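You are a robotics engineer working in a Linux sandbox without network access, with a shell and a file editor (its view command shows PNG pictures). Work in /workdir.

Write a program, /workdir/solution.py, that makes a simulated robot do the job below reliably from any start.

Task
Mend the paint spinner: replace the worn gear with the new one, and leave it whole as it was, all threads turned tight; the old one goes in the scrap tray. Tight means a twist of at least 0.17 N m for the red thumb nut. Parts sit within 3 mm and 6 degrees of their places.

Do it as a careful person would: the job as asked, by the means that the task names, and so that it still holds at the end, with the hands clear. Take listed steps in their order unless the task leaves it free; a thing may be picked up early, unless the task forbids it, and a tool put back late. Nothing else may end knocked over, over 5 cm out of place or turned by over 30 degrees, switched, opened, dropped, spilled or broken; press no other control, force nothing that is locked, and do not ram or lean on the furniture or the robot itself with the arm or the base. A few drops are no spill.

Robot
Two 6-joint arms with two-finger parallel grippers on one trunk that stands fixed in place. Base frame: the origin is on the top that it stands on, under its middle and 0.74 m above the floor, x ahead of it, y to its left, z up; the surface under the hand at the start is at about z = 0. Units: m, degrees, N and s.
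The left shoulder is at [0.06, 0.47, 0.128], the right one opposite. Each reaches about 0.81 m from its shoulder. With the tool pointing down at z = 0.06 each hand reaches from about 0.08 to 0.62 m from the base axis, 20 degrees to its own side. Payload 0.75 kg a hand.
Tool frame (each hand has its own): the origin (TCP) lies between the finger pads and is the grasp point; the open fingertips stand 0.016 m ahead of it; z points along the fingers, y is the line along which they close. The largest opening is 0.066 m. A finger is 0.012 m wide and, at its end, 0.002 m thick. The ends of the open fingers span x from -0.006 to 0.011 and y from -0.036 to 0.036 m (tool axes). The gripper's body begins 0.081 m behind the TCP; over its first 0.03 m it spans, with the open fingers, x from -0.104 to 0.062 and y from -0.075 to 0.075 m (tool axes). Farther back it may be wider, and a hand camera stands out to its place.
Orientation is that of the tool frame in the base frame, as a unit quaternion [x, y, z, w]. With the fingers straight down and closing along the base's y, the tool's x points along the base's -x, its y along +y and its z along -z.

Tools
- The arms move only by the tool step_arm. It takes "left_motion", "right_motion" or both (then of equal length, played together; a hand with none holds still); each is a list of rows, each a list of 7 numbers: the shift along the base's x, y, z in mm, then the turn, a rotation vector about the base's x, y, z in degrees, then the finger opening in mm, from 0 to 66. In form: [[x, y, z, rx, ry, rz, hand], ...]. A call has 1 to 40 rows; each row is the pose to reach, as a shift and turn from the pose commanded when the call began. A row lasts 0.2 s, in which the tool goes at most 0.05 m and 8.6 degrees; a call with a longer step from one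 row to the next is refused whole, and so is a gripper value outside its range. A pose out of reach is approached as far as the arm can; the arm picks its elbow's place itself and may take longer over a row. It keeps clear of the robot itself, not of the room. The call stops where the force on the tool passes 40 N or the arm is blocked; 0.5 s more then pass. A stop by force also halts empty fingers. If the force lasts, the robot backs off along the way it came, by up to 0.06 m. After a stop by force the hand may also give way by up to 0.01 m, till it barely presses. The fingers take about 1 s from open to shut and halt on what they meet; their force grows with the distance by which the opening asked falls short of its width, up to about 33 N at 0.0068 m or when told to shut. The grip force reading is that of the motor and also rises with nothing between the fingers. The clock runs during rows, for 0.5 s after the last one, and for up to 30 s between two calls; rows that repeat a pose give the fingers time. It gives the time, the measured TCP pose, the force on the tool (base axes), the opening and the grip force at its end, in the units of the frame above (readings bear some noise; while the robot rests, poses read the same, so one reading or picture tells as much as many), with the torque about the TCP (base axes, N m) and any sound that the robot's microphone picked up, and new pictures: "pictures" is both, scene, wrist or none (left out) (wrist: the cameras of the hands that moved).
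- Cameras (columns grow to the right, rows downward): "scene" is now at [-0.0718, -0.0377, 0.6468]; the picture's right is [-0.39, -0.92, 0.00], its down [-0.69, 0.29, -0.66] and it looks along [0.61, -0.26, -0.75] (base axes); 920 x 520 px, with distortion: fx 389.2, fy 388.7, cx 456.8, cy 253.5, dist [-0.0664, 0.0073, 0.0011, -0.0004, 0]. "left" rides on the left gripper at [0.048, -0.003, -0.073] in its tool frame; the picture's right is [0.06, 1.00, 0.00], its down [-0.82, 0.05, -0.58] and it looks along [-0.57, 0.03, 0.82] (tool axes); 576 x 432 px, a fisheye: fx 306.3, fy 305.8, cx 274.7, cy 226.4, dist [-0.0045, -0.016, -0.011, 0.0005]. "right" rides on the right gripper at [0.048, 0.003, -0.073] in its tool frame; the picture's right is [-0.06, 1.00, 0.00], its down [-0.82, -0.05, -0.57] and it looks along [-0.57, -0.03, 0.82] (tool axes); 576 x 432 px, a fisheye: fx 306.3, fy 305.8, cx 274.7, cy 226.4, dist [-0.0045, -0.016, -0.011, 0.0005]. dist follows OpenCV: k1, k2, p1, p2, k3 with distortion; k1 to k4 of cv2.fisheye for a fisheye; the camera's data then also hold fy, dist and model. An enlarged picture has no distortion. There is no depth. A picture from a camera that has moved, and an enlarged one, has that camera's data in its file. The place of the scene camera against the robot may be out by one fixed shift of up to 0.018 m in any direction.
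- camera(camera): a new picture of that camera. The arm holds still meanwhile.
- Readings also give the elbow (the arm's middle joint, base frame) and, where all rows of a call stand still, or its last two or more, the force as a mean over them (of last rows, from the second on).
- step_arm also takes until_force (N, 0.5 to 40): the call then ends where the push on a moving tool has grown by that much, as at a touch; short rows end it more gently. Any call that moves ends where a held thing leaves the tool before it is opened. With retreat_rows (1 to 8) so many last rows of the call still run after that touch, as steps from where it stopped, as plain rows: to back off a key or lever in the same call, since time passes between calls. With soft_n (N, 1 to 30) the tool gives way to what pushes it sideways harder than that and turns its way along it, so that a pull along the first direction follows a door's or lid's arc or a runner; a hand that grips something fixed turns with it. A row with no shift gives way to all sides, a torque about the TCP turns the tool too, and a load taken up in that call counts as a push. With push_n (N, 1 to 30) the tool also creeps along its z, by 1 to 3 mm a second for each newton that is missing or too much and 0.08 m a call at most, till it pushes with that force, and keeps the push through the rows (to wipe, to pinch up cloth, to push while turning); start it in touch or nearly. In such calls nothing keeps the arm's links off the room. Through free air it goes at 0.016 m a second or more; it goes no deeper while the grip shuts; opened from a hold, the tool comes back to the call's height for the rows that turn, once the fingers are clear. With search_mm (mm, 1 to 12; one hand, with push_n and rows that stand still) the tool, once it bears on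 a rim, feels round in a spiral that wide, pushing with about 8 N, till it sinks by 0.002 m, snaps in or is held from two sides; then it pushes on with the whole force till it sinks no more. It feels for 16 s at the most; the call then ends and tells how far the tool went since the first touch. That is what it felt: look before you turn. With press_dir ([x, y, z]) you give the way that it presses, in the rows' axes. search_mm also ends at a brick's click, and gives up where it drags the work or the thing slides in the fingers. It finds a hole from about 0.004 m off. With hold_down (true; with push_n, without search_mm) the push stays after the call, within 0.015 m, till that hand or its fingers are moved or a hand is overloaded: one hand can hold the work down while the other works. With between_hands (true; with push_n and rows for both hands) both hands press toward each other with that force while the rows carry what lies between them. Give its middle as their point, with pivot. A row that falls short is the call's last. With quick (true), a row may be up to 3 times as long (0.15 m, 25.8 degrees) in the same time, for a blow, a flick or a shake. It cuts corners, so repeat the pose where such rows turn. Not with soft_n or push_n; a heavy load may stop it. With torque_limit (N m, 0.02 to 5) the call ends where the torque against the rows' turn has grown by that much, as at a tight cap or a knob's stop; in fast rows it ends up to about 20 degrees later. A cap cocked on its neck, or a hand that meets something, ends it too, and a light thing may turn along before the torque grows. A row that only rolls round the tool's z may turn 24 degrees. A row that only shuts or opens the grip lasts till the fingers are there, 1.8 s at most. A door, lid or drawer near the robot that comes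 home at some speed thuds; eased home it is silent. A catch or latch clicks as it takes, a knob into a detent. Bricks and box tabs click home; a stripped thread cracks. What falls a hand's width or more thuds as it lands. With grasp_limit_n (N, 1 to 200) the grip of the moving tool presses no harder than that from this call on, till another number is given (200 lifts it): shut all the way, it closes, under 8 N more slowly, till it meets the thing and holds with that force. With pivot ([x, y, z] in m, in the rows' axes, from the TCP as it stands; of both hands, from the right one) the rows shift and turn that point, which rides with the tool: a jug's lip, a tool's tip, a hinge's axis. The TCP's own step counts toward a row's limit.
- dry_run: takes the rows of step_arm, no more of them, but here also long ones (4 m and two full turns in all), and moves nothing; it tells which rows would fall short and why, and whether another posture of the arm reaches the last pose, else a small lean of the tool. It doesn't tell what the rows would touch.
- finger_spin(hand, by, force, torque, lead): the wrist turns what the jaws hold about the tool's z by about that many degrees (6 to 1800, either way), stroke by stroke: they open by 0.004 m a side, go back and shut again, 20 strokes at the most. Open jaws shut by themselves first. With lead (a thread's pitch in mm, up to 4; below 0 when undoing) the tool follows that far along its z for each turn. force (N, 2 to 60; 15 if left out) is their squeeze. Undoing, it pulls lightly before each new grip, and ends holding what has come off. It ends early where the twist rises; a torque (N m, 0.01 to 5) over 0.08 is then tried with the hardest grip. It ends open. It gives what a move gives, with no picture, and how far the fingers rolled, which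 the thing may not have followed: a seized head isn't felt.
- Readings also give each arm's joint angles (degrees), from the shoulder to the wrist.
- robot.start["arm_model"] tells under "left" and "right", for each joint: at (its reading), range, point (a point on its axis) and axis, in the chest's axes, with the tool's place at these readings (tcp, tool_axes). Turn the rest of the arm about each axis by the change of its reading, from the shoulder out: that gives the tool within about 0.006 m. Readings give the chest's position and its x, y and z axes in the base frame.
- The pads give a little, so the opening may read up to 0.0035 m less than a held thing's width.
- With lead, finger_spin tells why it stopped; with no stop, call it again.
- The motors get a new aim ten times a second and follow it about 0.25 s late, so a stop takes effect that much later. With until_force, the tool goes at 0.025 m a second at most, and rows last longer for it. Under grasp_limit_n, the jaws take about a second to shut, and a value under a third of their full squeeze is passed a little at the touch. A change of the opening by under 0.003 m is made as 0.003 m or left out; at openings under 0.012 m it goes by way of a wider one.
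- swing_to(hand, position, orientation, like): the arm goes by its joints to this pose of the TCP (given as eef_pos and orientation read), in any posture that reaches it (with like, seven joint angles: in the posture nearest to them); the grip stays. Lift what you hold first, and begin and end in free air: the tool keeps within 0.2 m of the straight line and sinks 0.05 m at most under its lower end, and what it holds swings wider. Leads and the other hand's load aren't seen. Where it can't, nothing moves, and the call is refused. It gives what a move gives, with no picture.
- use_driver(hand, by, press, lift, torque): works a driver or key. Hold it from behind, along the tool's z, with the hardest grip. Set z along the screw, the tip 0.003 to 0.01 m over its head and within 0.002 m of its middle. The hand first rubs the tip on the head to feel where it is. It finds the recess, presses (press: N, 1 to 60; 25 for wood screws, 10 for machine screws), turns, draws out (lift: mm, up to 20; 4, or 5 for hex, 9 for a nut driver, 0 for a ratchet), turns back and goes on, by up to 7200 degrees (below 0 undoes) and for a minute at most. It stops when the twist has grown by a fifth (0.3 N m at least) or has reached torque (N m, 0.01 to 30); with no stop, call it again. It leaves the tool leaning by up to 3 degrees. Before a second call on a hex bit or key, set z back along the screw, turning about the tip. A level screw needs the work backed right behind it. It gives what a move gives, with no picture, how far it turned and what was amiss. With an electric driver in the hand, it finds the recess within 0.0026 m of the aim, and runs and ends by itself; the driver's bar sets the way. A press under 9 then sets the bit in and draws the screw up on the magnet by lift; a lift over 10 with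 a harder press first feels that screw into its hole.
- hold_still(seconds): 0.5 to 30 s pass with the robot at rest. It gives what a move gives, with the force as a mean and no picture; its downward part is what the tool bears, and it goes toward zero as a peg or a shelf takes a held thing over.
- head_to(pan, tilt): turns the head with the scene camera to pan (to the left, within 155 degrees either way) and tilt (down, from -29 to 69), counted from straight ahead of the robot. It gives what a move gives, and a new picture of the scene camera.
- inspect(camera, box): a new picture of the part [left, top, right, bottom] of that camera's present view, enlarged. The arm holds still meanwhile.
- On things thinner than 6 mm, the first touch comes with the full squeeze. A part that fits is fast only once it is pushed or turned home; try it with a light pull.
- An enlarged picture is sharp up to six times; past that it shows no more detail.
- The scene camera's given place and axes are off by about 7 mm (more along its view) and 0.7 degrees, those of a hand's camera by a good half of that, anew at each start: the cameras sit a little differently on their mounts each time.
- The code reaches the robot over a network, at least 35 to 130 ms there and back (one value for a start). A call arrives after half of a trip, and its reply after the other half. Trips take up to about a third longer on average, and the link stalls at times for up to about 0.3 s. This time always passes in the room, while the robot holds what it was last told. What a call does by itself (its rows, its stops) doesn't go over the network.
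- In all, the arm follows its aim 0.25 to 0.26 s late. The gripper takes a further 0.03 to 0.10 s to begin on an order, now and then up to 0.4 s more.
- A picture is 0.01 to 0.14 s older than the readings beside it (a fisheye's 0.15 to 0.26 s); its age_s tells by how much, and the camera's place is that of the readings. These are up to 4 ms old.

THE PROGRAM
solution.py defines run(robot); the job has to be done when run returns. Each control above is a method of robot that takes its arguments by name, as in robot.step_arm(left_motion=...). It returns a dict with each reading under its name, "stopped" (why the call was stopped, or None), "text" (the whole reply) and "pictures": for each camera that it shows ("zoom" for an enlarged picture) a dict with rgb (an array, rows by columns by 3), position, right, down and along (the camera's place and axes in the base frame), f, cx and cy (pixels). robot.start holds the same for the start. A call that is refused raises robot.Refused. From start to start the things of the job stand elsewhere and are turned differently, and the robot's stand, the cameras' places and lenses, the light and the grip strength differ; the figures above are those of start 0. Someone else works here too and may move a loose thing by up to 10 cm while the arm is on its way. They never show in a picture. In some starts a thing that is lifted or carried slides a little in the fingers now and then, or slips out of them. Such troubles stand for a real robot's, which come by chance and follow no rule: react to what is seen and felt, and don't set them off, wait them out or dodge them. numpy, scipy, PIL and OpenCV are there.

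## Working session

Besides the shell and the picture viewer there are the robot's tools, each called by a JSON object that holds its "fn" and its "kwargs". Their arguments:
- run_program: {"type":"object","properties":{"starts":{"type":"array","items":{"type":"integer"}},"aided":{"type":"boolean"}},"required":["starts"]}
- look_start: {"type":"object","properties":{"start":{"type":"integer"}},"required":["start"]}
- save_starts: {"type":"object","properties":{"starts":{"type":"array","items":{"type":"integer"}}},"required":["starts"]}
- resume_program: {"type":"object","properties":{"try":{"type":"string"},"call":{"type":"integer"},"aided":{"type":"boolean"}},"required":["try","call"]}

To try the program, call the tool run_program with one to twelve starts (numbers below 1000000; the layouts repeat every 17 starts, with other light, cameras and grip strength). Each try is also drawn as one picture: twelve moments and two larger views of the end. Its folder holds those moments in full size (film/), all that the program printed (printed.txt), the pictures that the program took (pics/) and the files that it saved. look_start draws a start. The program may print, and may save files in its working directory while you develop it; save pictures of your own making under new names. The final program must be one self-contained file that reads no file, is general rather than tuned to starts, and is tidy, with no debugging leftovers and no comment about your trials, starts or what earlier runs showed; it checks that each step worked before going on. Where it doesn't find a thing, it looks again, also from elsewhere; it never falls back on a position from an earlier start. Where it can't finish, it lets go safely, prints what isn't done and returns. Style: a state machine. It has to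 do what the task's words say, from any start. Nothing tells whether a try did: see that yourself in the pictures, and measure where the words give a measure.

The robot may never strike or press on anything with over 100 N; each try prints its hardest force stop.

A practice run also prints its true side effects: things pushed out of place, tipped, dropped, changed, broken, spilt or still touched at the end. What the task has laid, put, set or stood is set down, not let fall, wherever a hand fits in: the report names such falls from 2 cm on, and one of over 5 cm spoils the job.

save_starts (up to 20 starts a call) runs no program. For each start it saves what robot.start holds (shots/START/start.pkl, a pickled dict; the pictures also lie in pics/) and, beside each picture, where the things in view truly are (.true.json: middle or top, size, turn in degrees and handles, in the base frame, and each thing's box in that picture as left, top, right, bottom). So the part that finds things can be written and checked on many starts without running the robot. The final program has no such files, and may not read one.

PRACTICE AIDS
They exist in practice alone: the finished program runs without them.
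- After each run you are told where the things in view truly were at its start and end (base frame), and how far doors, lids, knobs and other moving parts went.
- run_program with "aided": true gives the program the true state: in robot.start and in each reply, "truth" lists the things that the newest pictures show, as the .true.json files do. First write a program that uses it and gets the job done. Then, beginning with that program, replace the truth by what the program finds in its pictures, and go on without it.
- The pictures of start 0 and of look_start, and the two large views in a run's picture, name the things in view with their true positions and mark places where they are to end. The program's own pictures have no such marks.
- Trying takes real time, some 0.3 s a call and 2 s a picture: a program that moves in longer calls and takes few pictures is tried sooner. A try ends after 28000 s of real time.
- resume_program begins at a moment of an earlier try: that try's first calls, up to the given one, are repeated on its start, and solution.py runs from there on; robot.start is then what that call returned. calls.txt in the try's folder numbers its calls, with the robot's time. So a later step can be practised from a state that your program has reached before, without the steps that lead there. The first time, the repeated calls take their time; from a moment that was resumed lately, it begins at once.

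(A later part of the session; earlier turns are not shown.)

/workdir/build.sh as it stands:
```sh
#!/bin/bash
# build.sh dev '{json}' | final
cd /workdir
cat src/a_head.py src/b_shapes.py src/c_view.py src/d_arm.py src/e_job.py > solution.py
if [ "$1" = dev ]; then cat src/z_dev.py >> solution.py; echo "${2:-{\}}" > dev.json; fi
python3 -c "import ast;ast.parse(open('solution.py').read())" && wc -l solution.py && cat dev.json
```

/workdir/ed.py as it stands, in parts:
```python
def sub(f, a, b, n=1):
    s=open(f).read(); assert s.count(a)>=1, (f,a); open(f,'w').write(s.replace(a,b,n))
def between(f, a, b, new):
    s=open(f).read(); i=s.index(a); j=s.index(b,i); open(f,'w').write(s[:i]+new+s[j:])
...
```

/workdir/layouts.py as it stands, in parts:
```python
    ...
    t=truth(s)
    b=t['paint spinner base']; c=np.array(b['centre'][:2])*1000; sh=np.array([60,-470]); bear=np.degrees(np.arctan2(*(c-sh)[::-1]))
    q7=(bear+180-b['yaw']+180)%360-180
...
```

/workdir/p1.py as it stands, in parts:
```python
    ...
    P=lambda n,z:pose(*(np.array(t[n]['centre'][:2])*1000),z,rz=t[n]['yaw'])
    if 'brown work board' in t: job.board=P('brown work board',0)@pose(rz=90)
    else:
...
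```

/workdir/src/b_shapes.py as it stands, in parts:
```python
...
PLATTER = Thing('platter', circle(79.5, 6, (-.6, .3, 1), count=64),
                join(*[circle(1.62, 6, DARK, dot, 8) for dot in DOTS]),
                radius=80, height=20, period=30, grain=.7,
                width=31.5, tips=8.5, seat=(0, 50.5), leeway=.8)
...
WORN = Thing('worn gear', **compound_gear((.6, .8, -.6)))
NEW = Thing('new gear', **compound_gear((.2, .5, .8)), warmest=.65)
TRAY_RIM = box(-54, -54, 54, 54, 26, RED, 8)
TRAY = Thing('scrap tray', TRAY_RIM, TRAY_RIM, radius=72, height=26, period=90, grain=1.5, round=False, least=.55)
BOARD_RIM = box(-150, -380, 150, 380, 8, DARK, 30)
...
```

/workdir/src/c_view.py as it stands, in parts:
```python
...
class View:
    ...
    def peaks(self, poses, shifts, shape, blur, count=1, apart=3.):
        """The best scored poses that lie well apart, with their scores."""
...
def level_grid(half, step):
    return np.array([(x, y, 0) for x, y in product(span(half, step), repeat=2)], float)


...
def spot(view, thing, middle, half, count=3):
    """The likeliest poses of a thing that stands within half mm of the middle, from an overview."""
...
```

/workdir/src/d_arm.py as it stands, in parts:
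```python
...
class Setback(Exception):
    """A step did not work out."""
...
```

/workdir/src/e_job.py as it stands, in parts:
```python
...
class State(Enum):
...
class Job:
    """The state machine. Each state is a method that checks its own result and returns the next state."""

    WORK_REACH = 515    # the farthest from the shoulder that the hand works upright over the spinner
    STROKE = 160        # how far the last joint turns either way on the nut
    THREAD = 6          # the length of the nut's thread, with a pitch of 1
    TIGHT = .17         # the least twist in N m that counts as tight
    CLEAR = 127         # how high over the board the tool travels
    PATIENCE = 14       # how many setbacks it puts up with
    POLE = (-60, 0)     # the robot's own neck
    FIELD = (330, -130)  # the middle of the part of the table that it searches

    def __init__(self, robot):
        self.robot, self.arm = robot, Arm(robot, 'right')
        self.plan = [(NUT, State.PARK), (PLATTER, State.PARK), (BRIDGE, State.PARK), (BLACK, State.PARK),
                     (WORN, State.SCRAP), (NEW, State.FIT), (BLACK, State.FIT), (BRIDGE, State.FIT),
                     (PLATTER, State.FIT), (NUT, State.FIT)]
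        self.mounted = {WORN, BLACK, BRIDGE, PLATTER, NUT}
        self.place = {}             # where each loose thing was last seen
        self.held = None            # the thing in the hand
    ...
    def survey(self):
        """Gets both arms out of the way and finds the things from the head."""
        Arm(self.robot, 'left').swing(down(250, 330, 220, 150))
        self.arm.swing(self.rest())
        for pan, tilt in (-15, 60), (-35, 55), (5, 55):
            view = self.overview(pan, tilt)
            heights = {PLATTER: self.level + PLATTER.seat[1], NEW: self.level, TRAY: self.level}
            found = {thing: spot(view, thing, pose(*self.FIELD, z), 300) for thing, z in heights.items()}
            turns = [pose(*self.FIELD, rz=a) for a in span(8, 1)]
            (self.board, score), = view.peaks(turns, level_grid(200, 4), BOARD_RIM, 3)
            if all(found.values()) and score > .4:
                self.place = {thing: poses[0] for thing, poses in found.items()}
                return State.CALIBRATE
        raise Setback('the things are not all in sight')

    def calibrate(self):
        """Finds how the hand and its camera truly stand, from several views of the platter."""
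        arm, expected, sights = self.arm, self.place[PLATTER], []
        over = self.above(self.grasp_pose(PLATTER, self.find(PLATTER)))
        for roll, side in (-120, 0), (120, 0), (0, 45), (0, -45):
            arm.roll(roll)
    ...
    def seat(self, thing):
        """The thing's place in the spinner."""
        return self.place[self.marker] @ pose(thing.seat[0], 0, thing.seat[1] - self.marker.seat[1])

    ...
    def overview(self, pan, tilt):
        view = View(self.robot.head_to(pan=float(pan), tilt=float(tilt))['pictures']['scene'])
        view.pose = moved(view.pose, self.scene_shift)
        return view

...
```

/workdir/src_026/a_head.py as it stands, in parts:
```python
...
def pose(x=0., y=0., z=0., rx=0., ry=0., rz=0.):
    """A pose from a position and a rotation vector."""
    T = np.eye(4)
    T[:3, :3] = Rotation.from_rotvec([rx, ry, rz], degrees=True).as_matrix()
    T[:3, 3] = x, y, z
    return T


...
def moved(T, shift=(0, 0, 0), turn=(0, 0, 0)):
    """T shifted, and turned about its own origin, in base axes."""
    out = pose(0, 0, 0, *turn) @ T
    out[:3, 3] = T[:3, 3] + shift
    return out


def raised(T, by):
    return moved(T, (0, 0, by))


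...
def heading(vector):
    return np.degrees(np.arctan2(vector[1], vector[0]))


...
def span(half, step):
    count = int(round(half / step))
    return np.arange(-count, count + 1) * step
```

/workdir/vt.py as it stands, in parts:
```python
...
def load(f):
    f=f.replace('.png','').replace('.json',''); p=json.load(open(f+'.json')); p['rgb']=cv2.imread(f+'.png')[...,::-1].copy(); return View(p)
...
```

```bash
cd /workdir && sed -n 68,245p src/e_job.py
```

```text
            view = self.overview(pan, tilt)
            heights = {PLATTER: self.level + PLATTER.seat[1], NEW: self.level, TRAY: self.level}
            found = {thing: spot(view, thing, pose(*self.FIELD, z), 300) for thing, z in heights.items()}
            turns = [pose(*self.FIELD, rz=a) for a in span(8, 1)]
            (self.board, score), = view.peaks(turns, level_grid(200, 4), BOARD_RIM, 3)
            if all(found.values()) and score > .4:
                self.place = {thing: poses[0] for thing, poses in found.items()}
                return State.CALIBRATE
        raise Setback('the things are not all in sight')

    def calibrate(self):
        """Finds how the hand and its camera truly stand, from several views of the platter."""
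        arm, expected, sights = self.arm, self.place[PLATTER], []
        over = self.above(self.grasp_pose(PLATTER, self.find(PLATTER)))
        for roll, side in (-120, 0), (120, 0), (0, 45), (0, -45):
            arm.roll(roll)
            arm.move(over @ pose(abs(side) / 2, side, rz=roll))
            view = arm.look(PLATTER.hull(self.place[PLATTER], 15))
            platter = self.measure(PLATTER, self.place[PLATTER], view=view, spread=25)
            sights.append((arm.joints, inv(view.pose) @ platter))
        arm.move(over)
        arm.calibrate(sights)
        platter = self.find(PLATTER)
        self.origin, self.level = platter[:2, 3].copy(), platter[2, 3] - PLATTER.seat[1]
        shift = (platter - expected)[:3, 3] * [1, 1, 0]
        if norm(shift) < 40:
            self.scene_shift, self.board = shift, moved(self.board, shift)
            self.place.update({thing: moved(self.place[thing], shift) for thing in (NEW, TRAY)})
        return State.DRAW_NEAR

    def draw_near(self):
        """Slides the spinner over the board to where the hand can work on it upright."""
        for _ in range(3):
            if self.arm.reach(self.find_spinner()) <= self.WORK_REACH:
                return State.UNSCREW
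            self.slide(self.work_place())
        raise Setback('the spinner does not come within reach')

    def unscrew(self):
        """Turns the nut back, stroke by stroke, until it rests loose on the spindle."""
        arm = self.arm
        self.reach_for_nut(self.STROKE)
        rise = self.nut_rise()
        for _ in range(12):
            self.close_on(NUT, 25)
            arm.roll(-self.STROKE, -self.STROKE / 180)
            arm.grip(NUT.width + 10)
            arm.roll(self.STROKE if rise < self.THREAD - .6 else 0)
            if rise >= self.THREAD - .6:
                self.rise()
                return State.PICK
            rise = self.nut_rise()
        raise Setback('the nut does not come loose')

    def pick(self):
        """Takes the next part off the spinner or from the table."""
        (thing, then), arm = self.plan[0], self.arm
        if thing in self.mounted:
            self.find_spinner()
            self.place[thing] = self.seat(thing)
        elif not self.on_spinner(self.place[thing]):
            self.find_spinner()
        self.reach_for(thing, self.roomy_grasp(thing, self.find(thing)), 1.2)
        self.close_on(thing)
        self.held, self.hold, self.retried = thing, inv(arm.pose) @ self.place[thing], False
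        if thing is self.marker:
            self.place.setdefault(BASE, self.place[PLATTER] @ pose(z=-PLATTER.seat[1]))
        self.mounted.discard(thing)
        self.rise(5 if self.on_spinner(self.place[thing]) else 12)
        self.check_hold()
        return then

    def park(self):
        """Lays the part on a free spot."""
        thing = self.held
        self.lay_down(self.free_place(thing))
        self.measure(thing, self.place[thing])
        return self.next_part()

    def scrap(self):
        """Lays the worn gear in the middle of the tray."""
        tray = self.find(TRAY)
        self.lay_down(pose(*tray[:3, 3] + 4 * UP, rz=self.arm.bearing(tray) + 180))
        gear, tray = (self.measure(thing, self.place[thing]) for thing in (WORN, TRAY))
        if abs((inv(tray) @ gear)[:2, 3]).max() > 32:
            raise Setback('the worn gear is not in the tray')
        return self.next_part()

    def fit(self):
        """Threads the part over its pin and takes it down to its seat."""
        thing, arm = self.held, self.arm
        loose = pose(z=self.THREAD * (thing is NUT))

        def entry():
            self.check_hold()
            if thing is not PLATTER:
                self.measure(self.marker, self.place[self.marker])
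            return self.seat(thing) @ pose(z=thing.pin - thing.seat[1]) @ inv(self.hold)

        if self.retried and thing is not PLATTER:
            self.find_spinner()
        self.travel(self.seat(thing) @ inv(self.hold))
        tip = entry()
        if angle(self.hold[:3, 2], -UP) > 10:
            return self.regrip()
        tip = self.home_in(tip, entry, 8, thing.leeway, 0 if thing.round else thing.radius)
        arm.sink(tip[2, 3] - 7)
        if arm.pose[2, 3] > tip[2, 3] - 4:
            arm.sink(tip[2, 3] - 11)
        self.check_hold()
        part = inv(self.seat(thing)) @ arm.pose @ self.hold
        if part[2, 3] + thing.seat[1] > thing.pin - 2.5 or angle(part[:3, 2], UP) > 8:
            raise Setback(f'the {thing.name} missed its pin')
        self.bed(self.seat(thing) @ loose)
        self.let_go()
        seat = self.seat(thing) @ loose
        self.mounted.add(thing)
        for _ in range(2):
            if thing is not PLATTER:
                self.measure(self.marker, self.place[self.marker])
                seat = self.seat(thing) @ loose
            off = inv(seat) @ self.measure(thing, seat)
            if norm(off[:3, 3]) < 2.5 and angle(off[:3, 2], UP) < 4:
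                return self.next_part()
        raise Setback(f'the {thing.name} does not sit right')

    def screw_on(self):
        """Runs the nut down in whole strokes, for as long as none of them can reach the end of the thread."""
        arm = self.arm
        self.reach_for_nut(-self.STROKE)
        for _ in range(9):
            rise = self.nut_rise()
            if rise < 2.2:
                return State.TIGHTEN
            push = 3 * (rise > self.THREAD - 1)
            self.close_on(NUT, 8)
            arm.roll(self.STROKE, push + self.STROKE / 180, torque_limit=.15)
            arm.grip(NUT.width + 10)
            arm.roll(-self.STROKE, -push)
        raise Setback('the nut does not run down')

    def tighten(self):
        """Turns the nut on by a few degrees at a time until the twist, less the wrist's friction, is ample."""
        arm, twists = self.arm, [.1] * 9
        self.reach_for_nut(-self.STROKE)
        for _ in range(4):
            self.close_on(NUT, 28)
            turn = 3
            while arm.goal_joints[5] < self.STROKE:
                arm.roll(arm.goal_joints[5] + turn, turn / 360)
                twists.append(arm.twist)
                strain = np.array(twists) - np.median(twists)
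                if strain[-3:].min() > 1.4 * self.TIGHT or strain[-8:].min() > 1.1 * self.TIGHT:
                    self.let_go()
                    if self.nut_rise() > 1.2:
                        raise Setback('the nut has stuck short of the platter')
                    print(f'The nut has taken a twist of {strain[-3:].mean():.2f} N m.')
                    return State.PUT_BACK
                turn = 12 if strain[-1] < .1 else 3
            arm.grip(NUT.width + 10)
            arm.roll(-self.STROKE)
        raise Setback('the nut does not get tight')

    def put_back(self):
        """Slides the spinner back to where it stood."""
        for leeway in 18, 25, 32:
            if norm(self.find_spinner()[:2, 3] - self.origin) < leeway:
                return State.LEAVE
            self.slide(self.origin)
        raise Setback('the spinner does not come back to its place')

    def leave(self):
        self.rise()
        self.arm.move(self.rest())
        print('The spinner is mended.')
        return State.DONE

    def recover(self):
```

```bash
cd /workdir && cat > sv.py <<'E'
from vt import *
import glob,os,re
for f in sorted(glob.glob('runs/02[1-9]*/pics/003_scene.png')):
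    s=int(re.search(r'start(\d+)',f)[1]); tf=f'shots/{34+s%17}/pics/000_scene.true.json'
    tr={t['name']:t for t in json.load(open(tf))['things']}
    P=lambda n: np.array(tr[n]['centre'])[:2]*1000
    v=load(f)
    try: p=spot(v,PLATTER,pose(330,-130,58.5),300)[0]
    except Exception: print(f,'no platter'); continue
    shift=P('paint spinner base')-p[:2,3]
    pk=v.peaks([pose(330,-130,rz=a) for a in span(8,1)],level_grid(200,4),BOARD_RIM,3,count=3,apart=12)
    print(s,s%17,'shift',shift,'true yaw',tr['brown work board']['yaw']+90,*['| err %s yaw %.0f %.2f'%(B[:2,3]+shift-P('brown work board'),heading(B[:3,0]),u) for B,u in pk])
E
python3 sv.py
```

```text
18 1 shift [0.5 2.5] true yaw 0.0 | err [-2.5  0.5] yaw 0 0.66 | err [-6.5 16.5] yaw 0 0.63 | err [ -6.5 -19.5] yaw 0 0.62
19 2 shift [-12.  -3.] true yaw 0.0 | err [ 0. 16.] yaw 0 0.60 | err [ 0. -4.] yaw 0 0.59 | err [  0. -16.] yaw 0 0.56
20 3 shift [ -3. -22.] true yaw 2.0 | err [-3. -3.] yaw 2 0.81 | err [1. 9.] yaw 2 0.63 | err [-3. 21.] yaw 3 0.59
21 4 shift [-3.5  7.5] true yaw -1.0 | err [-0.5 -1.5] yaw -1 0.84 | err [ -4.5 -13.5] yaw -1 0.63 | err [-0.5 22.5] yaw -1 0.62
23 6 shift [-10.5   3.5] true yaw 2.0 | err [-0.5  1.5] yaw 1 0.82 | err [-0.5 17.5] yaw 1 0.68 | err [ -0.5 -10.5] yaw 1 0.66
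24 7 shift [ 6.  26.5] true yaw -1.0 | err [-1.  -1.5] yaw -1 0.75 | err [-1.  14.5] yaw -1 0.66 | err [ -1.  -13.5] yaw -1 0.66
25 8 shift [0.5 3.5] true yaw 1.0 | err [-2.5 -2.5] yaw 1 0.84 | err [-2.5  9.5] yaw 1 0.73 | err [-2.5 25.5] yaw 1 0.63
26 9 shift [-8.  11.5] true yaw -4.0 | err [2.  0.5] yaw -4 0.79 | err [ 2.  24.5] yaw -4 0.57 | err [ 2.  12.5] yaw -4 0.56
27 10 shift [11. 22.] true yaw 3.0 | err [-3. -1.] yaw 3 0.87 | err [ -3. -13.] yaw 3 0.69 | err [-3. 19.] yaw 3 0.65
28 11 shift [1.  8.5] true yaw -1.0 | err [ 0.  -0.5] yaw -1 0.78 | err [ 0.  19.5] yaw -1 0.65 | err [  0.  -16.5] yaw -1 0.62
29 12 shift [ 6.  11.5] true yaw 1.0 | err [-1.  -2.5] yaw 1 0.84 | err [-1.  17.5] yaw 1 0.67 | err [ -1.  -14.5] yaw 1 0.65
30 13 shift [-9.5 -5.5] true yaw -1.0 | err [-1.5  3.5] yaw -1 0.82 | err [ 2.5 -8.5] yaw -1 0.58 | err [ -1.5 -44.5] yaw -1 0.56
13 13 shift [-4.5 -8. ] true yaw -1.0 | err [-0.5 -3. ] yaw 0 0.75 | err [ -0.5 -23. ] yaw 0 0.58 | err [-0.5 17. ] yaw 0 0.57
32 15 shift [-17.5   8. ] true yaw -1.0 | err [1.5 7. ] yaw 0 0.66 | err [  1.5 -21. ] yaw 0 0.63 | err [ 1.5 -9. ] yaw 0 0.57
4 4 shift [9. 0.] true yaw -1.0 | err [ 0. -1.] yaw -2 0.85 | err [  0. -13.] yaw -1 0.63 | err [ 0. 23.] yaw -2 0.63
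41 7 shift [6.  6.5] true yaw -1.0 | err [-1.  -1.5] yaw -1 0.81 | err [-1.  18.5] yaw -1 0.64 | err [ -1.  -13.5] yaw -1 0.64
43 9 shift [-13.   -3.5] true yaw -4.0 | err [1.  1.5] yaw -4 0.80 | err [-11.    1.5] yaw -3 0.62 | err [ -3.  -10.5] yaw -4 0.61
48 14 shift [ 5.5 -7. ] true yaw 3.0 | err [-2.5 -2. ] yaw 3 0.79 | err [ 1.5 10. ] yaw 3 0.69 | err [-2.5 26. ] yaw 3 0.58
51 0 shift [-9.5 10.5] true yaw 0.0 | err [ -1.5 -15.5] yaw 0 0.73 | err [-1.5 12.5] yaw 0 0.70 | err [-1.5 -3.5] yaw 0 0.68
58 7 shift [ -6.5 -21. ] true yaw -1.0 | err [-1.5 -1. ] yaw -2 0.73 | err [-1.5 15. ] yaw -2 0.63 | err [ -1.5 -21. ] yaw -2 0.62
63 12 shift [ 11.  -23.5] true yaw 1.0 | err [0.  2.5] yaw 1 0.80 | err [ 0.  18.5] yaw 1 0.65 | err [  0.  -17.5] yaw 0 0.65
65 14 shift [-7. 13.] true yaw 3.0 | err [ -3. -14.] yaw 2 0.60 | err [-3.  6.] yaw 2 0.58 | err [-3. 18.] yaw 2 0.56
67 16 shift [-4.  -7.5] true yaw -1.0 | err [-3.   1.5] yaw -1 0.82 | err [ -3.  -10.5] yaw -1 0.60 | err [-3.  13.5] yaw -1 0.58
69 1 shift [0.5 5. ] true yaw 0.0 | err [-2.5 15. ] yaw -1 0.63 | err [ -2.5 -13. ] yaw 0 0.61 | err [-2.5  3. ] yaw -1 0.58
```

```bash
cd /workdir && cat > sv.py <<'E'
from vt import *
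import glob,os,re
for f in sorted(glob.glob('runs/02[1-9]*/pics/003_scene.png')):
    s=int(re.search(r'start(\d+)',f)[1]); tf=f'shots/{34+s%17}/pics/000_scene.true.json'
    tr={t['name']:t for t in json.load(open(tf))['things']}
    P=lambda n: np.array(tr[n]['centre'])[:2]*1000
    v=load(f); t=time.process_time()
    (B,u),=v.peaks([pose(330,-130,rz=a) for a in span(8,1)],level_grid(200,4),BOARD_RIM,3)
    (B,u2),=v.peaks([B@pose(z=z,rz=a) for a in span(1,.5) for z in span(24,4)],level_grid(30,3),BOARD_RIM,3)
    t=time.process_time()-t
    p=spot(v,PLATTER,pose(330,-130,58.5+B[2,3]),300)[0]
    shift=P('paint spinner base')-p[:2,3]
    o=[spot(v,th,pose(330,-130,8+B[2,3]),300)[0][:2,3]+shift-P(n) for th,n in ((NEW,'new gear'),(TRAY,'scrap tray'))]
    print(s,s%17,'shift',shift,'yaw %.0f'%tr['brown work board']['yaw'],'| err %s z %.0f yaw %.1f %.2f %.2f'%(B[:2,3]+shift-P('brown work board'),B[2,3],heading(B[:3,0])-90,u,u2),*o,'%.1fs'%t)
E
python3 sv.py
```

```text
18 1 shift [13.   2.5] yaw -90 | err [ 1.  -2.5] z 12 yaw -90.0 0.66 0.80 [ 4.5 -1.5] [0.  3.5] 2.4s
19 2 shift [ 0.5 -5.5] yaw -90 | err [ 0.5 -1.5] z 16 yaw -90.5 0.60 0.83 [ 5. -1.] [-4.5  4.5] 2.6s
20 3 shift [ -3. -22.] yaw -88 | err [-3. -3.] z 0 yaw -87.5 0.81 0.81 [ 4.5 -2.5] [1. 3.] 2.6s
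21 4 shift [-3.5  7.5] yaw -91 | err [-3.5 -1.5] z 0 yaw -91.5 0.84 0.86 [-1.  0.] [-6.5  1.5] 2.5s
23 6 shift [-5.5  3.5] yaw -88 | err [-1.5  1.5] z 8 yaw -88.5 0.82 0.87 [ 1.  -0.5] [-3.5  3.5] 2.5s
24 7 shift [13.5 26.5] yaw -91 | err [ 3.5 -1.5] z 8 yaw -91.0 0.75 0.83 [ 4.  -0.5] [-1.5  3.5] 2.6s
25 8 shift [-2.   3.5] yaw -89 | err [-2.  -2.5] z -4 yaw -89.0 0.84 0.87 [ 4. -1.] [-2.   5.5] 2.6s
26 9 shift [-5.5 11.5] yaw -94 | err [1.5 0.5] z 4 yaw -94.0 0.79 0.79 [2.5 1. ] [-4.5  5.5] 2.3s
27 10 shift [13.5 19.5] yaw -87 | err [-3.5 -3.5] z 4 yaw -87.0 0.87 0.88 [-0.5 -3.5] [-7.5  1.5] 2.6s
28 11 shift [8.5 8.5] yaw -91 | err [1.5 2.5] z 8 yaw -91.0 0.78 0.85 [ 0.  -0.5] [-5.5  5.5] 2.6s
29 12 shift [ 8.5 11.5] yaw -89 | err [-1.5 -2.5] z 4 yaw -89.5 0.84 0.86 [ 0.5 -2.5] [-1.5 -0.5] 2.9s
30 13 shift [-9.5 -5.5] yaw -91 | err [-1.5  3.5] z 0 yaw -91.0 0.82 0.82 [3.  0.5] [-3.5  6.5] 2.7s
13 13 shift [ 3. -8.] yaw -91 | err [ 1. -3.] z 8 yaw -90.0 0.75 0.80 [5.5 0.5] [1. 4.] 2.6s
32 15 shift [-7.5  8. ] yaw -91 | err [-0.5 -5. ] z 16 yaw -90.0 0.66 0.86 [ 3.  -1.5] [-0.5  2. ] 2.8s
4 4 shift [11.5  0. ] yaw -91 | err [-0.5 -1. ] z 4 yaw -91.5 0.85 0.86 [1.5 0. ] [-7.5  6. ] 2.5s
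41 7 shift [8.5 6.5] yaw -91 | err [ 1.5 -1.5] z 4 yaw -91.0 0.81 0.83 [ 1.5 -0.5] [-2.5 -0.5] 2.6s
43 9 shift [-8. -1.] yaw -94 | err [0. 4.] z 4 yaw -94.0 0.80 0.81 [2.5 1. ] [-3.  5.] 2.7s
48 14 shift [ 3. -7.] yaw -87 | err [-2.  1.] z -4 yaw -87.0 0.79 0.81 [-0.5 -1. ] [-4.  3.] 2.5s
51 0 shift [0.5 8. ] yaw -90 | err [-3.5  0. ] z 16 yaw -90.0 0.73 0.86 [0.5 0.5] [-4.5  5. ] 2.5s
58 7 shift [  3.5 -18.5] yaw -91 | err [-0.5  1.5] z 12 yaw -91.5 0.73 0.83 [1.5 2. ] [-3.5  2.5] 2.7s
63 12 shift [ 16.  -23.5] yaw -89 | err [-1.   2.5] z 8 yaw -89.5 0.80 0.87 [0.5 0. ] [-6.   4.5] 2.8s
65 14 shift [ 5.5 10.5] yaw -87 | err [0.5 1.5] z 16 yaw -87.5 0.60 0.81 [-0.5 -1. ] [-9.5  4.5] 2.6s
67 16 shift [-4.  -7.5] yaw -91 | err [-3.   1.5] z 0 yaw -90.5 0.82 0.82 [1.5 1.5] [-3.   6.5] 2.5s
69 1 shift [10.5  2.5] yaw -90 | err [1.5 0.5] z 12 yaw -90.5 0.63 0.81 [ 2.  -1.5] [-6.5  3.5] 2.5s
```

```bash
cd /workdir && grep -h "mount" runs/02[14]*/printed.txt | cut -c1-170
```

```text
[21 31s]   mount [ 4.99  0.21 -3.41 -0.18 -0.   -0.14] offset [-0.2   1.69 -3.47] scene [-3.1  1.4 -0. ] board [344.9 -48.6   0. ] tilt [0. 0.] yaw 0.0
[21 34s]   mount [ 3.31 -5.42 -4.83  0.17 -0.32 -0.11] offset [-0.23  0.71 -2.71] scene [-12.89  -3.48   0.  ] board [335.1 -81.5   0. ] tilt [0. 0.] yaw 0.0
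[21 33s]   mount [ 3.71 -1.62 -8.68  0.67 -0.1   0.  ] offset [-1.23  0.18  0.07] scene [  0.74 -25.04   0.  ] board [344.7 -11.    0. ] tilt [0. 0.] yaw 2.0
[21 34s]   mount [ 6.51  2.5  -2.67 -0.44 -0.08 -0.13] offset [-0.23  1.27 -3.15] scene [-7.12  6.48  0.  ] board [ 324.9 -111.5    0. ] tilt [0. 0.] yaw -1.0
[21 34s]   mount [-1.94 -0.27  3.98 -0.19 -0.68 -0.03] offset [-0.73 -0.95 -0.79] scene [-7.    2.28  0.  ] board [337.  -31.7   0. ] tilt [0. 0.] yaw 1.0
[21 32s]   mount [ 0.65  0.94  0.51 -0.12 -0.57  0.04] offset [ 3.45 -1.33  0.93] scene [ 0.33 38.15 -0.  ] board [332.3 -43.8   0. ] tilt [0. 0.] yaw -1.0
[21 38s]   mount [-0.58  3.48 -9.68  0.41 -0.03 -0.04] offset [-0.45 -1.36 -0.98] scene [3.24 2.12 0.  ] board [351.2 -59.9   0. ] tilt [0. 0.] yaw 1.0
[21 32s]   mount [-0.61 -0.54 -0.34  0.21 -0.42  0.16] offset [-1.23 -0.68  3.99] scene [-2.    8.49  0.  ] board [334.  -41.5   0. ] tilt [0. 0.] yaw -4.0
[21 33s]   mount [ 1.9   5.41 -2.24 -0.18  0.23 -0.11] offset [ 1.02  0.99 -2.65] scene [ 5.96 23.94 -0.  ] board [ 322.  -102.1    0. ] tilt [0. 0.] yaw 3.0
[21 31s]   mount [-1.98  0.52  5.94  0.02 -0.17 -0.09] offset [ 3.71 -1.47 -2.15] scene [-4.58 18.69 -0.  ] board [339.4 -15.3   0. ] tilt [0. 0.] yaw -1.0
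[21 38s]   mount [-8.24 -6.98  8.18  0.11  0.02  0.07] offset [-2.62  1.93  1.78] scene [5.33 6.07 0.  ] board [325.3 -95.9   0. ] tilt [0. 0.] yaw 1.0
[21 31s]   mount [ 1.33 -1.55 -2.32  0.34  0.   -0.01] offset [-1.79 -0.12 -0.28] scene [ -4.4 -10.9  -0. ] board [347.6 -96.9   0. ] tilt [0. 0.] yaw -1.0
[21 42s]   mount [ 49.32   7.91 -82.15] offset [-1.96 -0.04  1.72] scene [  1.45 -13.76  -0.  ] board [345.5 -99.8   0. ] tilt [0. 0.] yaw 0.0
[21 35s]   mount [ 46.46   5.4  -70.51] offset [ 2.82  1.11 -1.61] scene [-29.12  14.68  -0.  ] board [318.9 -55.3   0. ] tilt [0. 0.] yaw 0.0
[21 41s]   mount [ 50.42   3.57 -76.  ] offset [-0.33  1.27 -2.89] scene [ 3.69 -1.25 -0.  ] board [ 323.7 -111.3    0. ] tilt [0. 0.] yaw -1.0
[21 34s]   mount [ 45.38   0.22 -73.89] offset [ 3.5  -1.03  1.  ] scene [-3.23 15.28 -0.  ] board [328.8 -42.7   0. ] tilt [0. 0.] yaw -1.0
[21 36s]   mount [ 47.47  -0.59 -70.94] offset [-1.41 -0.72  3.94] scene [-6.44 -6.88  0.  ] board [333.6 -40.9   0. ] tilt [0. 0.] yaw -4.0
[21 33s]   mount [ 50.83   3.28 -71.97] offset [ 0.91 -0.59 -1.01] scene [ 5.14 -4.44 -0.  ] board [321.1 -82.4   0. ] tilt [0. 0.] yaw 3.0
[21 41s]   mount [ 48.66   3.72 -74.31] offset [-0.4  -0.54 -2.63] scene [-7.43 11.33 -0.  ] board [ 352.6 -146.7    0. ] tilt [0. 0.] yaw 0.0
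[21 34s]   mount [ 44.79   2.06 -70.09] offset [ 3.35 -1.07  1.6 ] scene [-12.48 -12.1   -0.  ] board [327.5 -42.1   0. ] tilt [0. 0.] yaw -2.0
[21 38s]   mount [ 48.27  -1.96 -74.2 ] offset [-2.72  2.05  1.92] scene [ 10.36 -29.66  -0.  ] board [322.4 -91.7   0. ] tilt [0. 0.] yaw 0.0
[21 34s]   mount [ 44.97   5.94 -69.05] offset [ 0.94 -0.63 -0.92] scene [-7.49 15.87 -0.  ] board [316.5 -94.1   0. ] tilt [0. 0.] yaw 2.0
[21 33s]   mount [ 47.86   3.42 -74.01] offset [ 1.   -0.18 -1.76] scene [-6.53 -6.61 -0.  ] board [341.5 -32.6   0. ] tilt [0. 0.] yaw -1.0
[21 37s]   mount [ 49.31  -0.27 -74.23] offset [-0.39  1.67 -2.27] scene [-6.34  4.36 -0.  ] board [341.7 -33.6   0. ] tilt [0. 0.] yaw -1.0
```

```bash
cd /workdir && cat > /tmp/e.py <<'E'
from ed import *
between(J,'''        for pan, tilt in (-15, 60), (-35, 55), (5, 55):''','''    def calibrate(self):''','''        for pan, tilt in (-15, 60), (-35, 55), (5, 55):
            view = self.overview(pan, tilt)
            turns = [pose(*self.FIELD, rz=a) for a in span(8, 1)]
            (board, _), = view.peaks(turns, level_grid(200, 4), BOARD_RIM, 3)
            depths = [board @ pose(z=z, rz=a) for z in span(24, 4) for a in span(1, .5)]
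            (board, score), = view.peaks(depths, level_grid(30, 3), BOARD_RIM, 3)
            view.pose, self.board = (raised(T, -board[2, 3]) for T in (view.pose, board))
            heights = {PLATTER: self.level + PLATTER.seat[1], NEW: self.level, TRAY: self.level}
            found = {thing: spot(view, thing, pose(*self.FIELD, z), 300) for thing, z in heights.items()}
            if all(found.values()) and score > .4:
                self.place = {thing: poses[0] for thing, poses in found.items()}
                self.scene_shift[2] = -board[2, 3]
                return State.CALIBRATE
        raise Setback('the things are not all in sight')

''')
sub(J,'''        shift = (platter - expected)[:3, 3] * [1, 1, 0]
        if norm(shift) < 40:
            self.scene_shift, self.board = shift, moved(self.board, shift)
''','''        shift = (platter - expected)[:3, 3]
        if norm(shift[:2]) < 50:
            self.scene_shift, self.board = self.scene_shift + shift, moved(self.board, shift)
''')
sub(J,'''    WORK_REACH = 515    # the farthest from the shoulder that the hand works upright over the spinner
    STROKE = 160        # how far the last joint turns either way on the nut
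    THREAD = 6          # the length of the nut's thread, with a pitch of 1
    TIGHT = .17         # the least twist in N m that counts as tight
    CLEAR = 127         # how high over the board the tool travels
    PATIENCE = 14       # how many setbacks it puts up with
    POLE = (-60, 0)     # the robot's own neck
    FIELD = (330, -130)  # the middle of the part of the table that it searches
''','''    WORK_REACH = 515        # the farthest from the shoulder that the hand works upright over the spinner
    STROKE = 160            # how far the last joint turns either way on the nut
    THREAD = 6              # the length of the nut's thread, with a pitch of 1
    TIGHT = .17             # the least twist in N m that counts as tight
    CLEAR = 127             # how high over the board the tool travels
    PATIENCE = 14           # how many setbacks it puts up with
    POLE = (-60, 0)         # the robot's own neck
    FIELD = (330, -130)     # the middle of the part of the table that it searches
''')
E
cat ed.py; cp -r src src_027; PYTHONPATH=. python3 /tmp/e.py; sed -n 62,112p src/e_job.py
```

```text
def sub(f, a, b, n=1):
    s=open(f).read(); assert s.count(a)>=1, (f,a); open(f,'w').write(s.replace(a,b,n))
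def between(f, a, b, new):
    s=open(f).read(); i=s.index(a); j=s.index(b,i); open(f,'w').write(s[:i]+new+s[j:])
H='src/a_head.py'; S='src/b_shapes.py'; V='src/c_view.py'; J='src/e_job.py'; A='src/d_arm.py'; Z='src/z_dev.py'

    def survey(self):
        """Gets both arms out of the way and finds the things from the head."""
        Arm(self.robot, 'left').swing(down(250, 330, 220, 150))
        self.arm.swing(self.rest())
        for pan, tilt in (-15, 60), (-35, 55), (5, 55):
            view = self.overview(pan, tilt)
            turns = [pose(*self.FIELD, rz=a) for a in span(8, 1)]
            (board, _), = view.peaks(turns, level_grid(200, 4), BOARD_RIM, 3)
            depths = [board @ pose(z=z, rz=a) for z in span(24, 4) for a in span(1, .5)]
            (board, score), = view.peaks(depths, level_grid(30, 3), BOARD_RIM, 3)
            view.pose, self.board = (raised(T, -board[2, 3]) for T in (view.pose, board))
            heights = {PLATTER: self.level + PLATTER.seat[1], NEW: self.level, TRAY: self.level}
            found = {thing: spot(view, thing, pose(*self.FIELD, z), 300) for thing, z in heights.items()}
            if all(found.values()) and score > .4:
                self.place = {thing: poses[0] for thing, poses in found.items()}
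                self.scene_shift[2] = -board[2, 3]
                return State.CALIBRATE
        raise Setback('the things are not all in sight')

    def calibrate(self):
        """Finds how the hand and its camera truly stand, from several views of the platter."""
        arm, expected, sights = self.arm, self.place[PLATTER], []
        over = self.above(self.grasp_pose(PLATTER, self.find(PLATTER)))
        for roll, side in (-120, 0), (120, 0), (0, 45), (0, -45):
            arm.roll(roll)
            arm.move(over @ pose(abs(side) / 2, side, rz=roll))
            view = arm.look(PLATTER.hull(self.place[PLATTER], 15))
            platter = self.measure(PLATTER, self.place[PLATTER], view=view, spread=25)
            sights.append((arm.joints, inv(view.pose) @ platter))
        arm.move(over)
        arm.calibrate(sights)
        platter = self.find(PLATTER)
        self.origin, self.level = platter[:2, 3].copy(), platter[2, 3] - PLATTER.seat[1]
        shift = (platter - expected)[:3, 3]
        if norm(shift[:2]) < 50:
            self.scene_shift, self.board = self.scene_shift + shift, moved(self.board, shift)
            self.place.update({thing: moved(self.place[thing], shift) for thing in (NEW, TRAY)})
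        return State.DRAW_NEAR

    def draw_near(self):
        """Slides the spinner over the board to where the hand can work on it upright."""
        for _ in range(3):
            if self.arm.reach(self.find_spinner()) <= self.WORK_REACH:
                return State.UNSCREW
            self.slide(self.work_place())
        raise Setback('the spinner does not come within reach')

    def unscrew(self):
        """Turns the nut back, stroke by stroke, until it rests loose on the spindle."""
        arm = self.arm
```

```bash
cd /workdir && ./build.sh dev '{}'
```

```text
1288 solution.py
{}
```

{"fn": "run_program", "kwargs": {"starts": [70,71,72,73,74,75,76,77,78,79,80,82]}}

```text
start 70: the program ran to its end; ended at 841 s after 572 calls; force stops 0; side effects: none; picture: runs/027_start70/film.png
truly, at the start (base frame, m): paint spinner base middle [0.308, -0.048, 0.049], turned -76.0 degrees; new gear middle [0.458, -0.072, 0.019], turned -5.0 degrees; grey platter middle [0.308, -0.048, 0.068], turned -76.0 degrees; red thumb nut middle [0.308, -0.048, 0.085], turned -76.0 degrees; spinner scrap top [0.275, -0.3, 0.012], turned 49.0 degrees; brown work board middle [0.338, -0.069, 0.004], turned -90.0 degrees; scrap tray middle [0.275, -0.3, 0.021], turned 49.0 degrees; leaflet middle [0.622, -0.102, 0.133], turned -88.0 degrees
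truly, at the end (base frame, m): paint spinner base middle [0.308, -0.048, 0.049], turned -76.0 degrees; new gear middle [0.316, -0.081, 0.036], turned 49.0 degrees; orange gear bridge middle [0.308, -0.049, 0.053], turned -77.0 degrees; grey platter middle [0.308, -0.048, 0.068], turned -16.0 degrees; red thumb nut middle [0.308, -0.048, 0.085], turned 52.0 degrees; worn gear middle [0.277, -0.298, 0.023], turned -145.0 degrees; spinner scrap top [0.276, -0.3, 0.012], turned 49.0 degrees; scrap tray middle [0.276, -0.3, 0.021], turned 49.0 degrees
2.4 tw 0.11
[552 818s]     roll [304.8 -49.7  99.6] e [-2.3  -0.29  0.66 -0.2   0.25  0.33] w 22.4 F [-2.7, -4.2, -0.3] q7 34.8 tw 0.12
[553 818s]     roll [304.7 -49.4  99.5] e [-2.4   0.01  0.59 -0.2   0.22  0.63] w 22.4 F [0.1, 0.2, 0.1] q7 46.5 tw 0.10
[554 819s]     roll [304.7 -49.1  99.5] e [-2.41  0.32  0.62  0.03  0.29  0.47] w 22.4 F [0.0, 0.6, -0.8] q7 58.6 tw 0.09
[555 820s]     roll [304.8 -48.6  99.4] e [-2.3   0.81  0.55 -0.08  0.13  0.52] w 22.4 F [0.2, 1.2, 0.5] q7 70.7 tw 0.12
[556 821s]     roll [304.9 -48.4  99.4] e [-2.2   1.01  0.58  0.04  0.17  0.89] w 22.4 F [2.9, 4.5, 0.9] q7 82.3 tw 0.13
[557 822s]     roll [305.1 -48.2  99.4] e [-2.    1.21  0.61  0.15  0.07  0.87] w 22.4 F [-3.8, -4.5, -0.8] q7 94.3 tw 0.17
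[558 822s]     roll [305.4 -48.2  99.5] e [-1.7   1.21  0.74  0.13  0.    1.04] w 22.4 F [-2.3, -4.1, 0.2] q7 106.2 tw 0.21
[559 823s]     roll [305.5 -48.2  99.5] e [-1.6   1.21  0.75  0.13 -0.02  1.27] w 22.4 F [-2.8, -4.9, -0.3] q7 108.9 tw 0.30
[560 824s]     roll [305.5 -48.2  99.6] e [-1.59  1.21  0.86  0.12 -0.04  0.94] w 22.4 F [-3.6, -4.1, -0.1] q7 112.3 tw 0.31
[561 825s]     roll [305.5 -48.2  99.6] e [-1.59  1.21  0.87  0.12 -0.05  1.32] w 22.4 F [-3.0, -5.0, -0.9] q7 114.9 tw 0.33
[562 825s]     roll [305.5 -48.2  99.6] e [-1.59  1.21  0.88  0.01 -0.01  1.13] w 22.4 F [-3.2, -4.9, -0.5] q7 118.1 tw 0.37
[563 826s]     roll [305.5 -48.1  99.7] e [-1.59  1.31  0.99  0.07  0.07  1.05] w 22.4 F [-2.6, -4.5, -0.1] q7 121.1 tw 0.41
[564 827s]     roll [305.5 -48.1  99.7] e [-1.59  1.31  1.    0.06  0.06  1.38] w 22.4 F [-2.9, -4.3, 0.1] q7 123.8 tw 0.39
[566 829s]     grip [305.9 -48.4  99.7] e [ 0.4  -0.3   0.01 -0.22 -0.13 -0.  ] w 44.5 F [1.4, 2.1, -0.5] q7 123.9 tw -0.01
[567 830s]     move [305.3 -48.9 139.2] e [-0.18 -0.81  3.43 -0.26  0.02 -0.19] w 44.5 F [-4.0, -8.1, -3.5]
[568 830s]   see platter m 1.00 [306.7 -49.5  59.6] tilt [0.  0.1] yaw -76.6 d [-0.1 -0.5  0.2] 0.1s
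[569 830s]   see red nut m 0.93 [306.6 -49.6  79.9] tilt [ 0. -0.] yaw -75.1 d [ 0.3 -0.2 -1.6] 0.2s
The nut has taken a twist of 0.29 N m.
[569 830s] STATE PUT_BACK  real 3273
[570 836s]     move [307.7 -46.6 136.3] e [-0.24  0.66  0.51  0.01  0.04 -0.2 ] w 44.5 F [0.7, 1.1, -0.6]
[571 836s]   see platter m 0.98 [306.4 -49.1  59.1] tilt [0.1 0.1] yaw -76.5 d [-0.3  0.3 -0.6] 0.1s
[571 836s] STATE LEAVE  real 3286
[572 841s]     move [ 290.4 -460.1  231.8] e [ 0.42  0.05  1.78 -0.06  0.05 -0.24] w 44.5 F [2.1, 0.7, 0.7]
The spinner is mended.

start 71: the program ran to its end; ended at 797 s after 540 calls; force stops 0; side effects: none; picture: runs/027_start71/film.png
truly, at the start (base frame, m): paint spinner base middle [0.397, -0.027, 0.049], turned -92.0 degrees; new gear middle [0.4, -0.162, 0.019], turned -78.0 degrees; grey platter middle [0.397, -0.027, 0.068], turned -92.0 degrees; red thumb nut middle [0.397, -0.027, 0.085], turned -92.0 degrees; spinner scrap top [0.37, -0.279, 0.012], turned -88.0 degrees; scrap tray middle [0.37, -0.279, 0.021], turned -88.0 degrees; brown work board middle [0.342, -0.005, 0.004], turned -88.0 degrees; leaflet middle [0.621, -0.047, 0.133], turned -90.0 degrees
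truly, at the end (base frame, m): paint spinner base middle [0.401, -0.036, 0.049], turned -112.0 degrees; new gear middle [0.388, -0.067, 0.036], turned -47.0 degrees; orange gear bridge middle [0.401, -0.036, 0.053], turned -112.0 degrees; grey platter middle [0.402, -0.035, 0.068], turned -82.0 degrees; red thumb nut middle [0.401, -0.036, 0.085], turned 55.0 degrees; worn gear middle [0.371, -0.279, 0.023], turned -161.0 degrees; spinner scrap top [0.37, -0.279, 0.012], turned -88.0 degrees; scrap tray middle [0.37, -0.279, 0.021], turned -88.0 degrees; brown work board middle [0.342, -0.005, 0.004], turned -88.0 degrees
e [-0.13  0.27  3.07  0.09 -0.07 -0.05] w 44.8 F [-3.6, -6.8, -2.2]
[518 763s]   see platter m 1.00 [304.4 -42.   59.4] tilt [-0.1 -0. ] yaw -95.5 d [-0.1 -0.4 -0.1] 0.1s
[519 763s]   see red nut m 0.94 [304.2 -42.2  80. ] tilt [-0.  -0.1] yaw -95.6 d [-0.4 -0.8 -1.8] 0.3s
The nut has taken a twist of 0.31 N m.
[519 763s] STATE PUT_BACK  real 3033
[520 768s]     move [305.5 -38.  135.5] e [ 0.01  1.83 -0.24  0.1   0.15  0.4 ] w 44.8 F [5.9, 10.9, 2.2]
[521 768s]   see platter m 1.00 [304.6 -42.1  59.5] tilt [-0.   0.1] yaw -95.5 d [ 0.2 -0.2  0.1] 0.2s
[522 770s]     move [303.  -44.5 137.4] e [ 0.26 -0.21  1.82  0.29  0.23  0.39] w 53.8 F [-0.5, 0.4, -1.5]
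[523 773s]     settle [306.8 -39.2 105.1] e [0.75 0.69 1.44 0.04 0.09 0.18] w 53.8 F [3.7, 6.4, 0.8]
[524 773s]   see platter m 1.00 [304.5 -42.   59.6] tilt [-0.  0.] yaw -95.5 d [-0.1  0.1  0.1] 0.1s
[525 775s]     press [306.  -40.1  90.3] e [ 0.48  0.73  3.06  0.42 -0.07  0.14] w 53.8 F [0.5, -0.6, 2.8]
[526 776s]     press [305.2 -40.6  84.3] e [-0.15  0.54  1.13  0.32  0.21  0.15] w 53.8 F [-1.5, -3.5, 0.8]
[528 778s]     grip [305.4 -40.6  84. ] e [ 0.19 -0.01 -0.31  0.06  0.16 -0.1 ] w 31.6 F [5.1, 8.9, 1.0] q7 8.1 tw -0.05
[529 781s]     press [338.6 -34.9  83.8] e [-24.08  11.27  -0.51  -0.13   1.52   1.92] w 31.6 F [-15.8, -9.4, -0.6]
[530 782s]     press [368.9 -27.6  83.6] e [-26.3   14.82  -0.75  -0.05   1.73   2.61] w 31.2 F [-17.2, -9.6, 0.1]
[531 784s]     press [390.4 -22.9  83.5] e [-32.91  19.67  -0.77  -0.09   1.99   2.95] w 30.8 F [-20.4, -10.6, -1.0]
[532 784s]     press [390.5 -22.9  83.6] e [-34.56  24.61  -0.69   0.46   1.63   3.22] w 30.8 F [1.6, 19.3, -0.2]
[533 786s]     press [390.9 -22.9  83.9] e [-40.39  29.71  -0.42   0.75   1.77   3.75] w 30.8 F [-2.7, 14.9, 0.7]
[534 786s]     press [409.  -33.7  83.9] e [-28.62  23.87  -0.42   0.9    1.52   2.97] w 30.8 F [-16.7, -6.5, 0.4]
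[536 789s]     grip [407.9 -33.3  84.3] e [-1.1   0.4   0.39 -0.01  0.26  0.01] w 52.8 F [-4.9, -4.4, -2.8] q7 -5.2 tw -0.01
[537 790s]     move [408.2 -32.3 138.3] e [-0.78  1.43  2.52  0.48 -0.01  0.02] w 52.8 F [1.1, 1.3, 0.0]
[538 792s]     move [406.7 -40.1 138.2] e [-0.16 -1.05  2.71 -0.03  0.04  0.07] w 52.8 F [-1.4, -2.6, -0.9]
[539 792s]   see platter m 1.00 [404.1 -39.5  59. ] tilt [0. 0.] yaw -82.3 d [-3.6 -4.7 -0.4] 0.4s
[539 792s] STATE LEAVE  real 3205
[540 797s]     move [ 289.7 -459.7  232.1] e [-0.44  0.43  2.15 -0.04 -0.06 -0.08] w 52.8 F [-0.9, -2.2, -0.8]
The spinner is mended.

start 72: the program ran to its end; ended at 786 s after 544 calls; force stops 0; side effects: none; picture: runs/027_start72/film.png
truly, at the start (base frame, m): paint spinner base middle [0.334, -0.03, 0.049], turned -90.0 degrees; new gear middle [0.38, -0.195, 0.019], turned 74.0 degrees; grey platter middle [0.334, -0.03, 0.068], turned -90.0 degrees; red thumb nut middle [0.334, -0.03, 0.085], turned -90.0 degrees; spinner scrap top [0.344, -0.385, 0.012], turned -91.0 degrees; scrap tray middle [0.344, -0.385, 0.021], turned -91.0 degrees; brown work board middle [0.331, -0.109, 0.004], turned -91.0 degrees; leaflet middle [0.608, 0.017, 0.133], turned -91.0 degrees
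truly, at the end (base frame, m): paint spinner base middle [0.334, -0.034, 0.049], turned -91.0 degrees; new gear middle [0.333, -0.068, 0.036], turned 120.0 degrees; orange gear bridge middle [0.334, -0.033, 0.053], turned -91.0 degrees; grey platter middle [0.334, -0.033, 0.068], turned -61.0 degrees; red thumb nut middle [0.334, -0.034, 0.085], turned -11.0 degrees; worn gear middle [0.346, -0.384, 0.023], turned -175.0 degrees; spinner scrap top [0.345, -0.384, 0.012], turned -91.0 degrees; scrap tray middle [0.345, -0.384, 0.021], turned -91.0 degrees; brown work board middle [0.331, -0.109, 0.004], turned -91.0 degrees
4, -1.1, 0.2] q7 -140.2 tw 0.37
[521 752s]     roll [322.3 -56.   99.4] e [ 0.89 -1.39  2.09 -0.14  0.02  1.05] w 22.2 F [-0.3, -1.3, -0.5] q7 -137.2 tw 0.42
[522 753s]     roll [322.4 -56.   99.4] e [ 0.98 -1.39  2.09 -0.04  0.    1.29] w 22.2 F [0.4, -1.1, 0.2] q7 -134.4 tw 0.42
[523 754s]     roll [322.4 -56.   99.4] e [ 0.99 -1.39  2.1  -0.06 -0.03  0.96] w 22.2 F [-0.2, -3.7, -0.2] q7 -131.1 tw 0.47
[525 756s]     grip [322.4 -56.   99.6] e [-0.   -0.    0.2   0.    0.    0.11] w 44.5 F [2.9, 6.3, -0.6] q7 -131.2 tw -0.08
[526 758s]     move [322.  -56.6 139.6] e [-0.38 -0.61  4.55  0.   -0.12  0.08] w 44.5 F [-3.0, -5.3, -2.4]
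[527 758s]   see platter m 1.00 [322.  -55.8  58.5] tilt [-0.1 -0. ] yaw -91.2 d [ 1.3 -1.7 -0.1] 0.1s
[528 758s]   see red nut m 0.94 [321.8 -56.3  79.2] tilt [-0.2 -0.1] yaw -87.9 d [ 1.5 -1.  -1.7] 0.5s
The nut has taken a twist of 0.30 N m.
[528 758s] STATE PUT_BACK  real 3100
[529 764s]     move [323.2 -53.6 138.7] e [ 0.    0.12  3.73  0.14 -0.09  0.1 ] w 44.5 F [2.8, 4.4, 0.4]
[530 764s]   see platter m 0.99 [321.9 -55.8  58.5] tilt [-0.   0.1] yaw -91.3 d [-0.1  0.   0.1] 0.1s
[531 766s]     move [323.3 -54.1 138.8] e [ 0.16 -0.54  3.84  0.12 -0.17  0.21] w 53.4 F [2.7, 4.4, 0.3]
[532 769s]     settle [324.1 -52.4 105.8] e [ 0.25  0.2   3.22  0.37 -0.12  0.15] w 53.4 F [3.7, 7.2, 0.2]
[533 769s]   see platter m 1.00 [321.8 -56.   58.4] tilt [ 0.1 -0. ] yaw -91.2 d [-0.1 -0.2 -0.1] 0.1s
[534 771s]     press [323.3 -53.   88.4] e [ 0.05  0.56  2.47  0.39 -0.05  0.1 ] w 53.4 F [-1.5, -2.3, 1.4]
[535 772s]     press [323.4 -53.7  85.2] e [ 0.32  0.12  2.71  0.17 -0.17  0.09] w 53.4 F [-1.5, -1.7, 1.9]
[537 774s]     grip [323.  -54.1  85.6] e [-0.4  -0.4   0.41 -0.11  0.2   0.  ] w 31.6 F [2.4, 3.4, 0.4] q7 -0.8 tw -0.02
[538 776s]     press [332.4 -31.9  85.2] e [  3.56 -10.69   0.02  -1.46   0.51  -0.64] w 31.6 F [-11.7, -22.6, 0.8]
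[540 778s]     grip [332.6 -31.6  85.4] e [ 0.2   0.3   0.21 -0.15  0.05 -0.  ] w 53.4 F [4.5, 7.2, -0.1] q7 0.5 tw -0.03
[541 780s]     move [332.  -32.6 138.4] e [-0.39 -0.7   3.37 -0.   -0.   -0.1 ] w 53.4 F [-3.5, -6.0, -3.6]
[542 781s]     move [333.6 -30.5 137.2] e [ 0.7   0.01  2.17 -0.04 -0.06 -0.08] w 53.4 F [4.1, 7.5, 0.9]
[543 781s]   see platter m 1.00 [331.2 -34.2  58.4] tilt [0.1 0. ] yaw -91.0 d [0.1 0.3 0.3] 0.1s
[543 781s] STATE LEAVE  real 3189
[544 786s]     move [ 289.4 -459.3  232.1] e [-0.73  0.67  2.15 -0.01 -0.05  0.01] w 53.4 F [-0.7, 1.3, -0.1]
The spinner is mended.

start 73: the program ran to its end; ended at 702 s after 483 calls; force stops 0; side effects: none; picture: runs/027_start73/film.png
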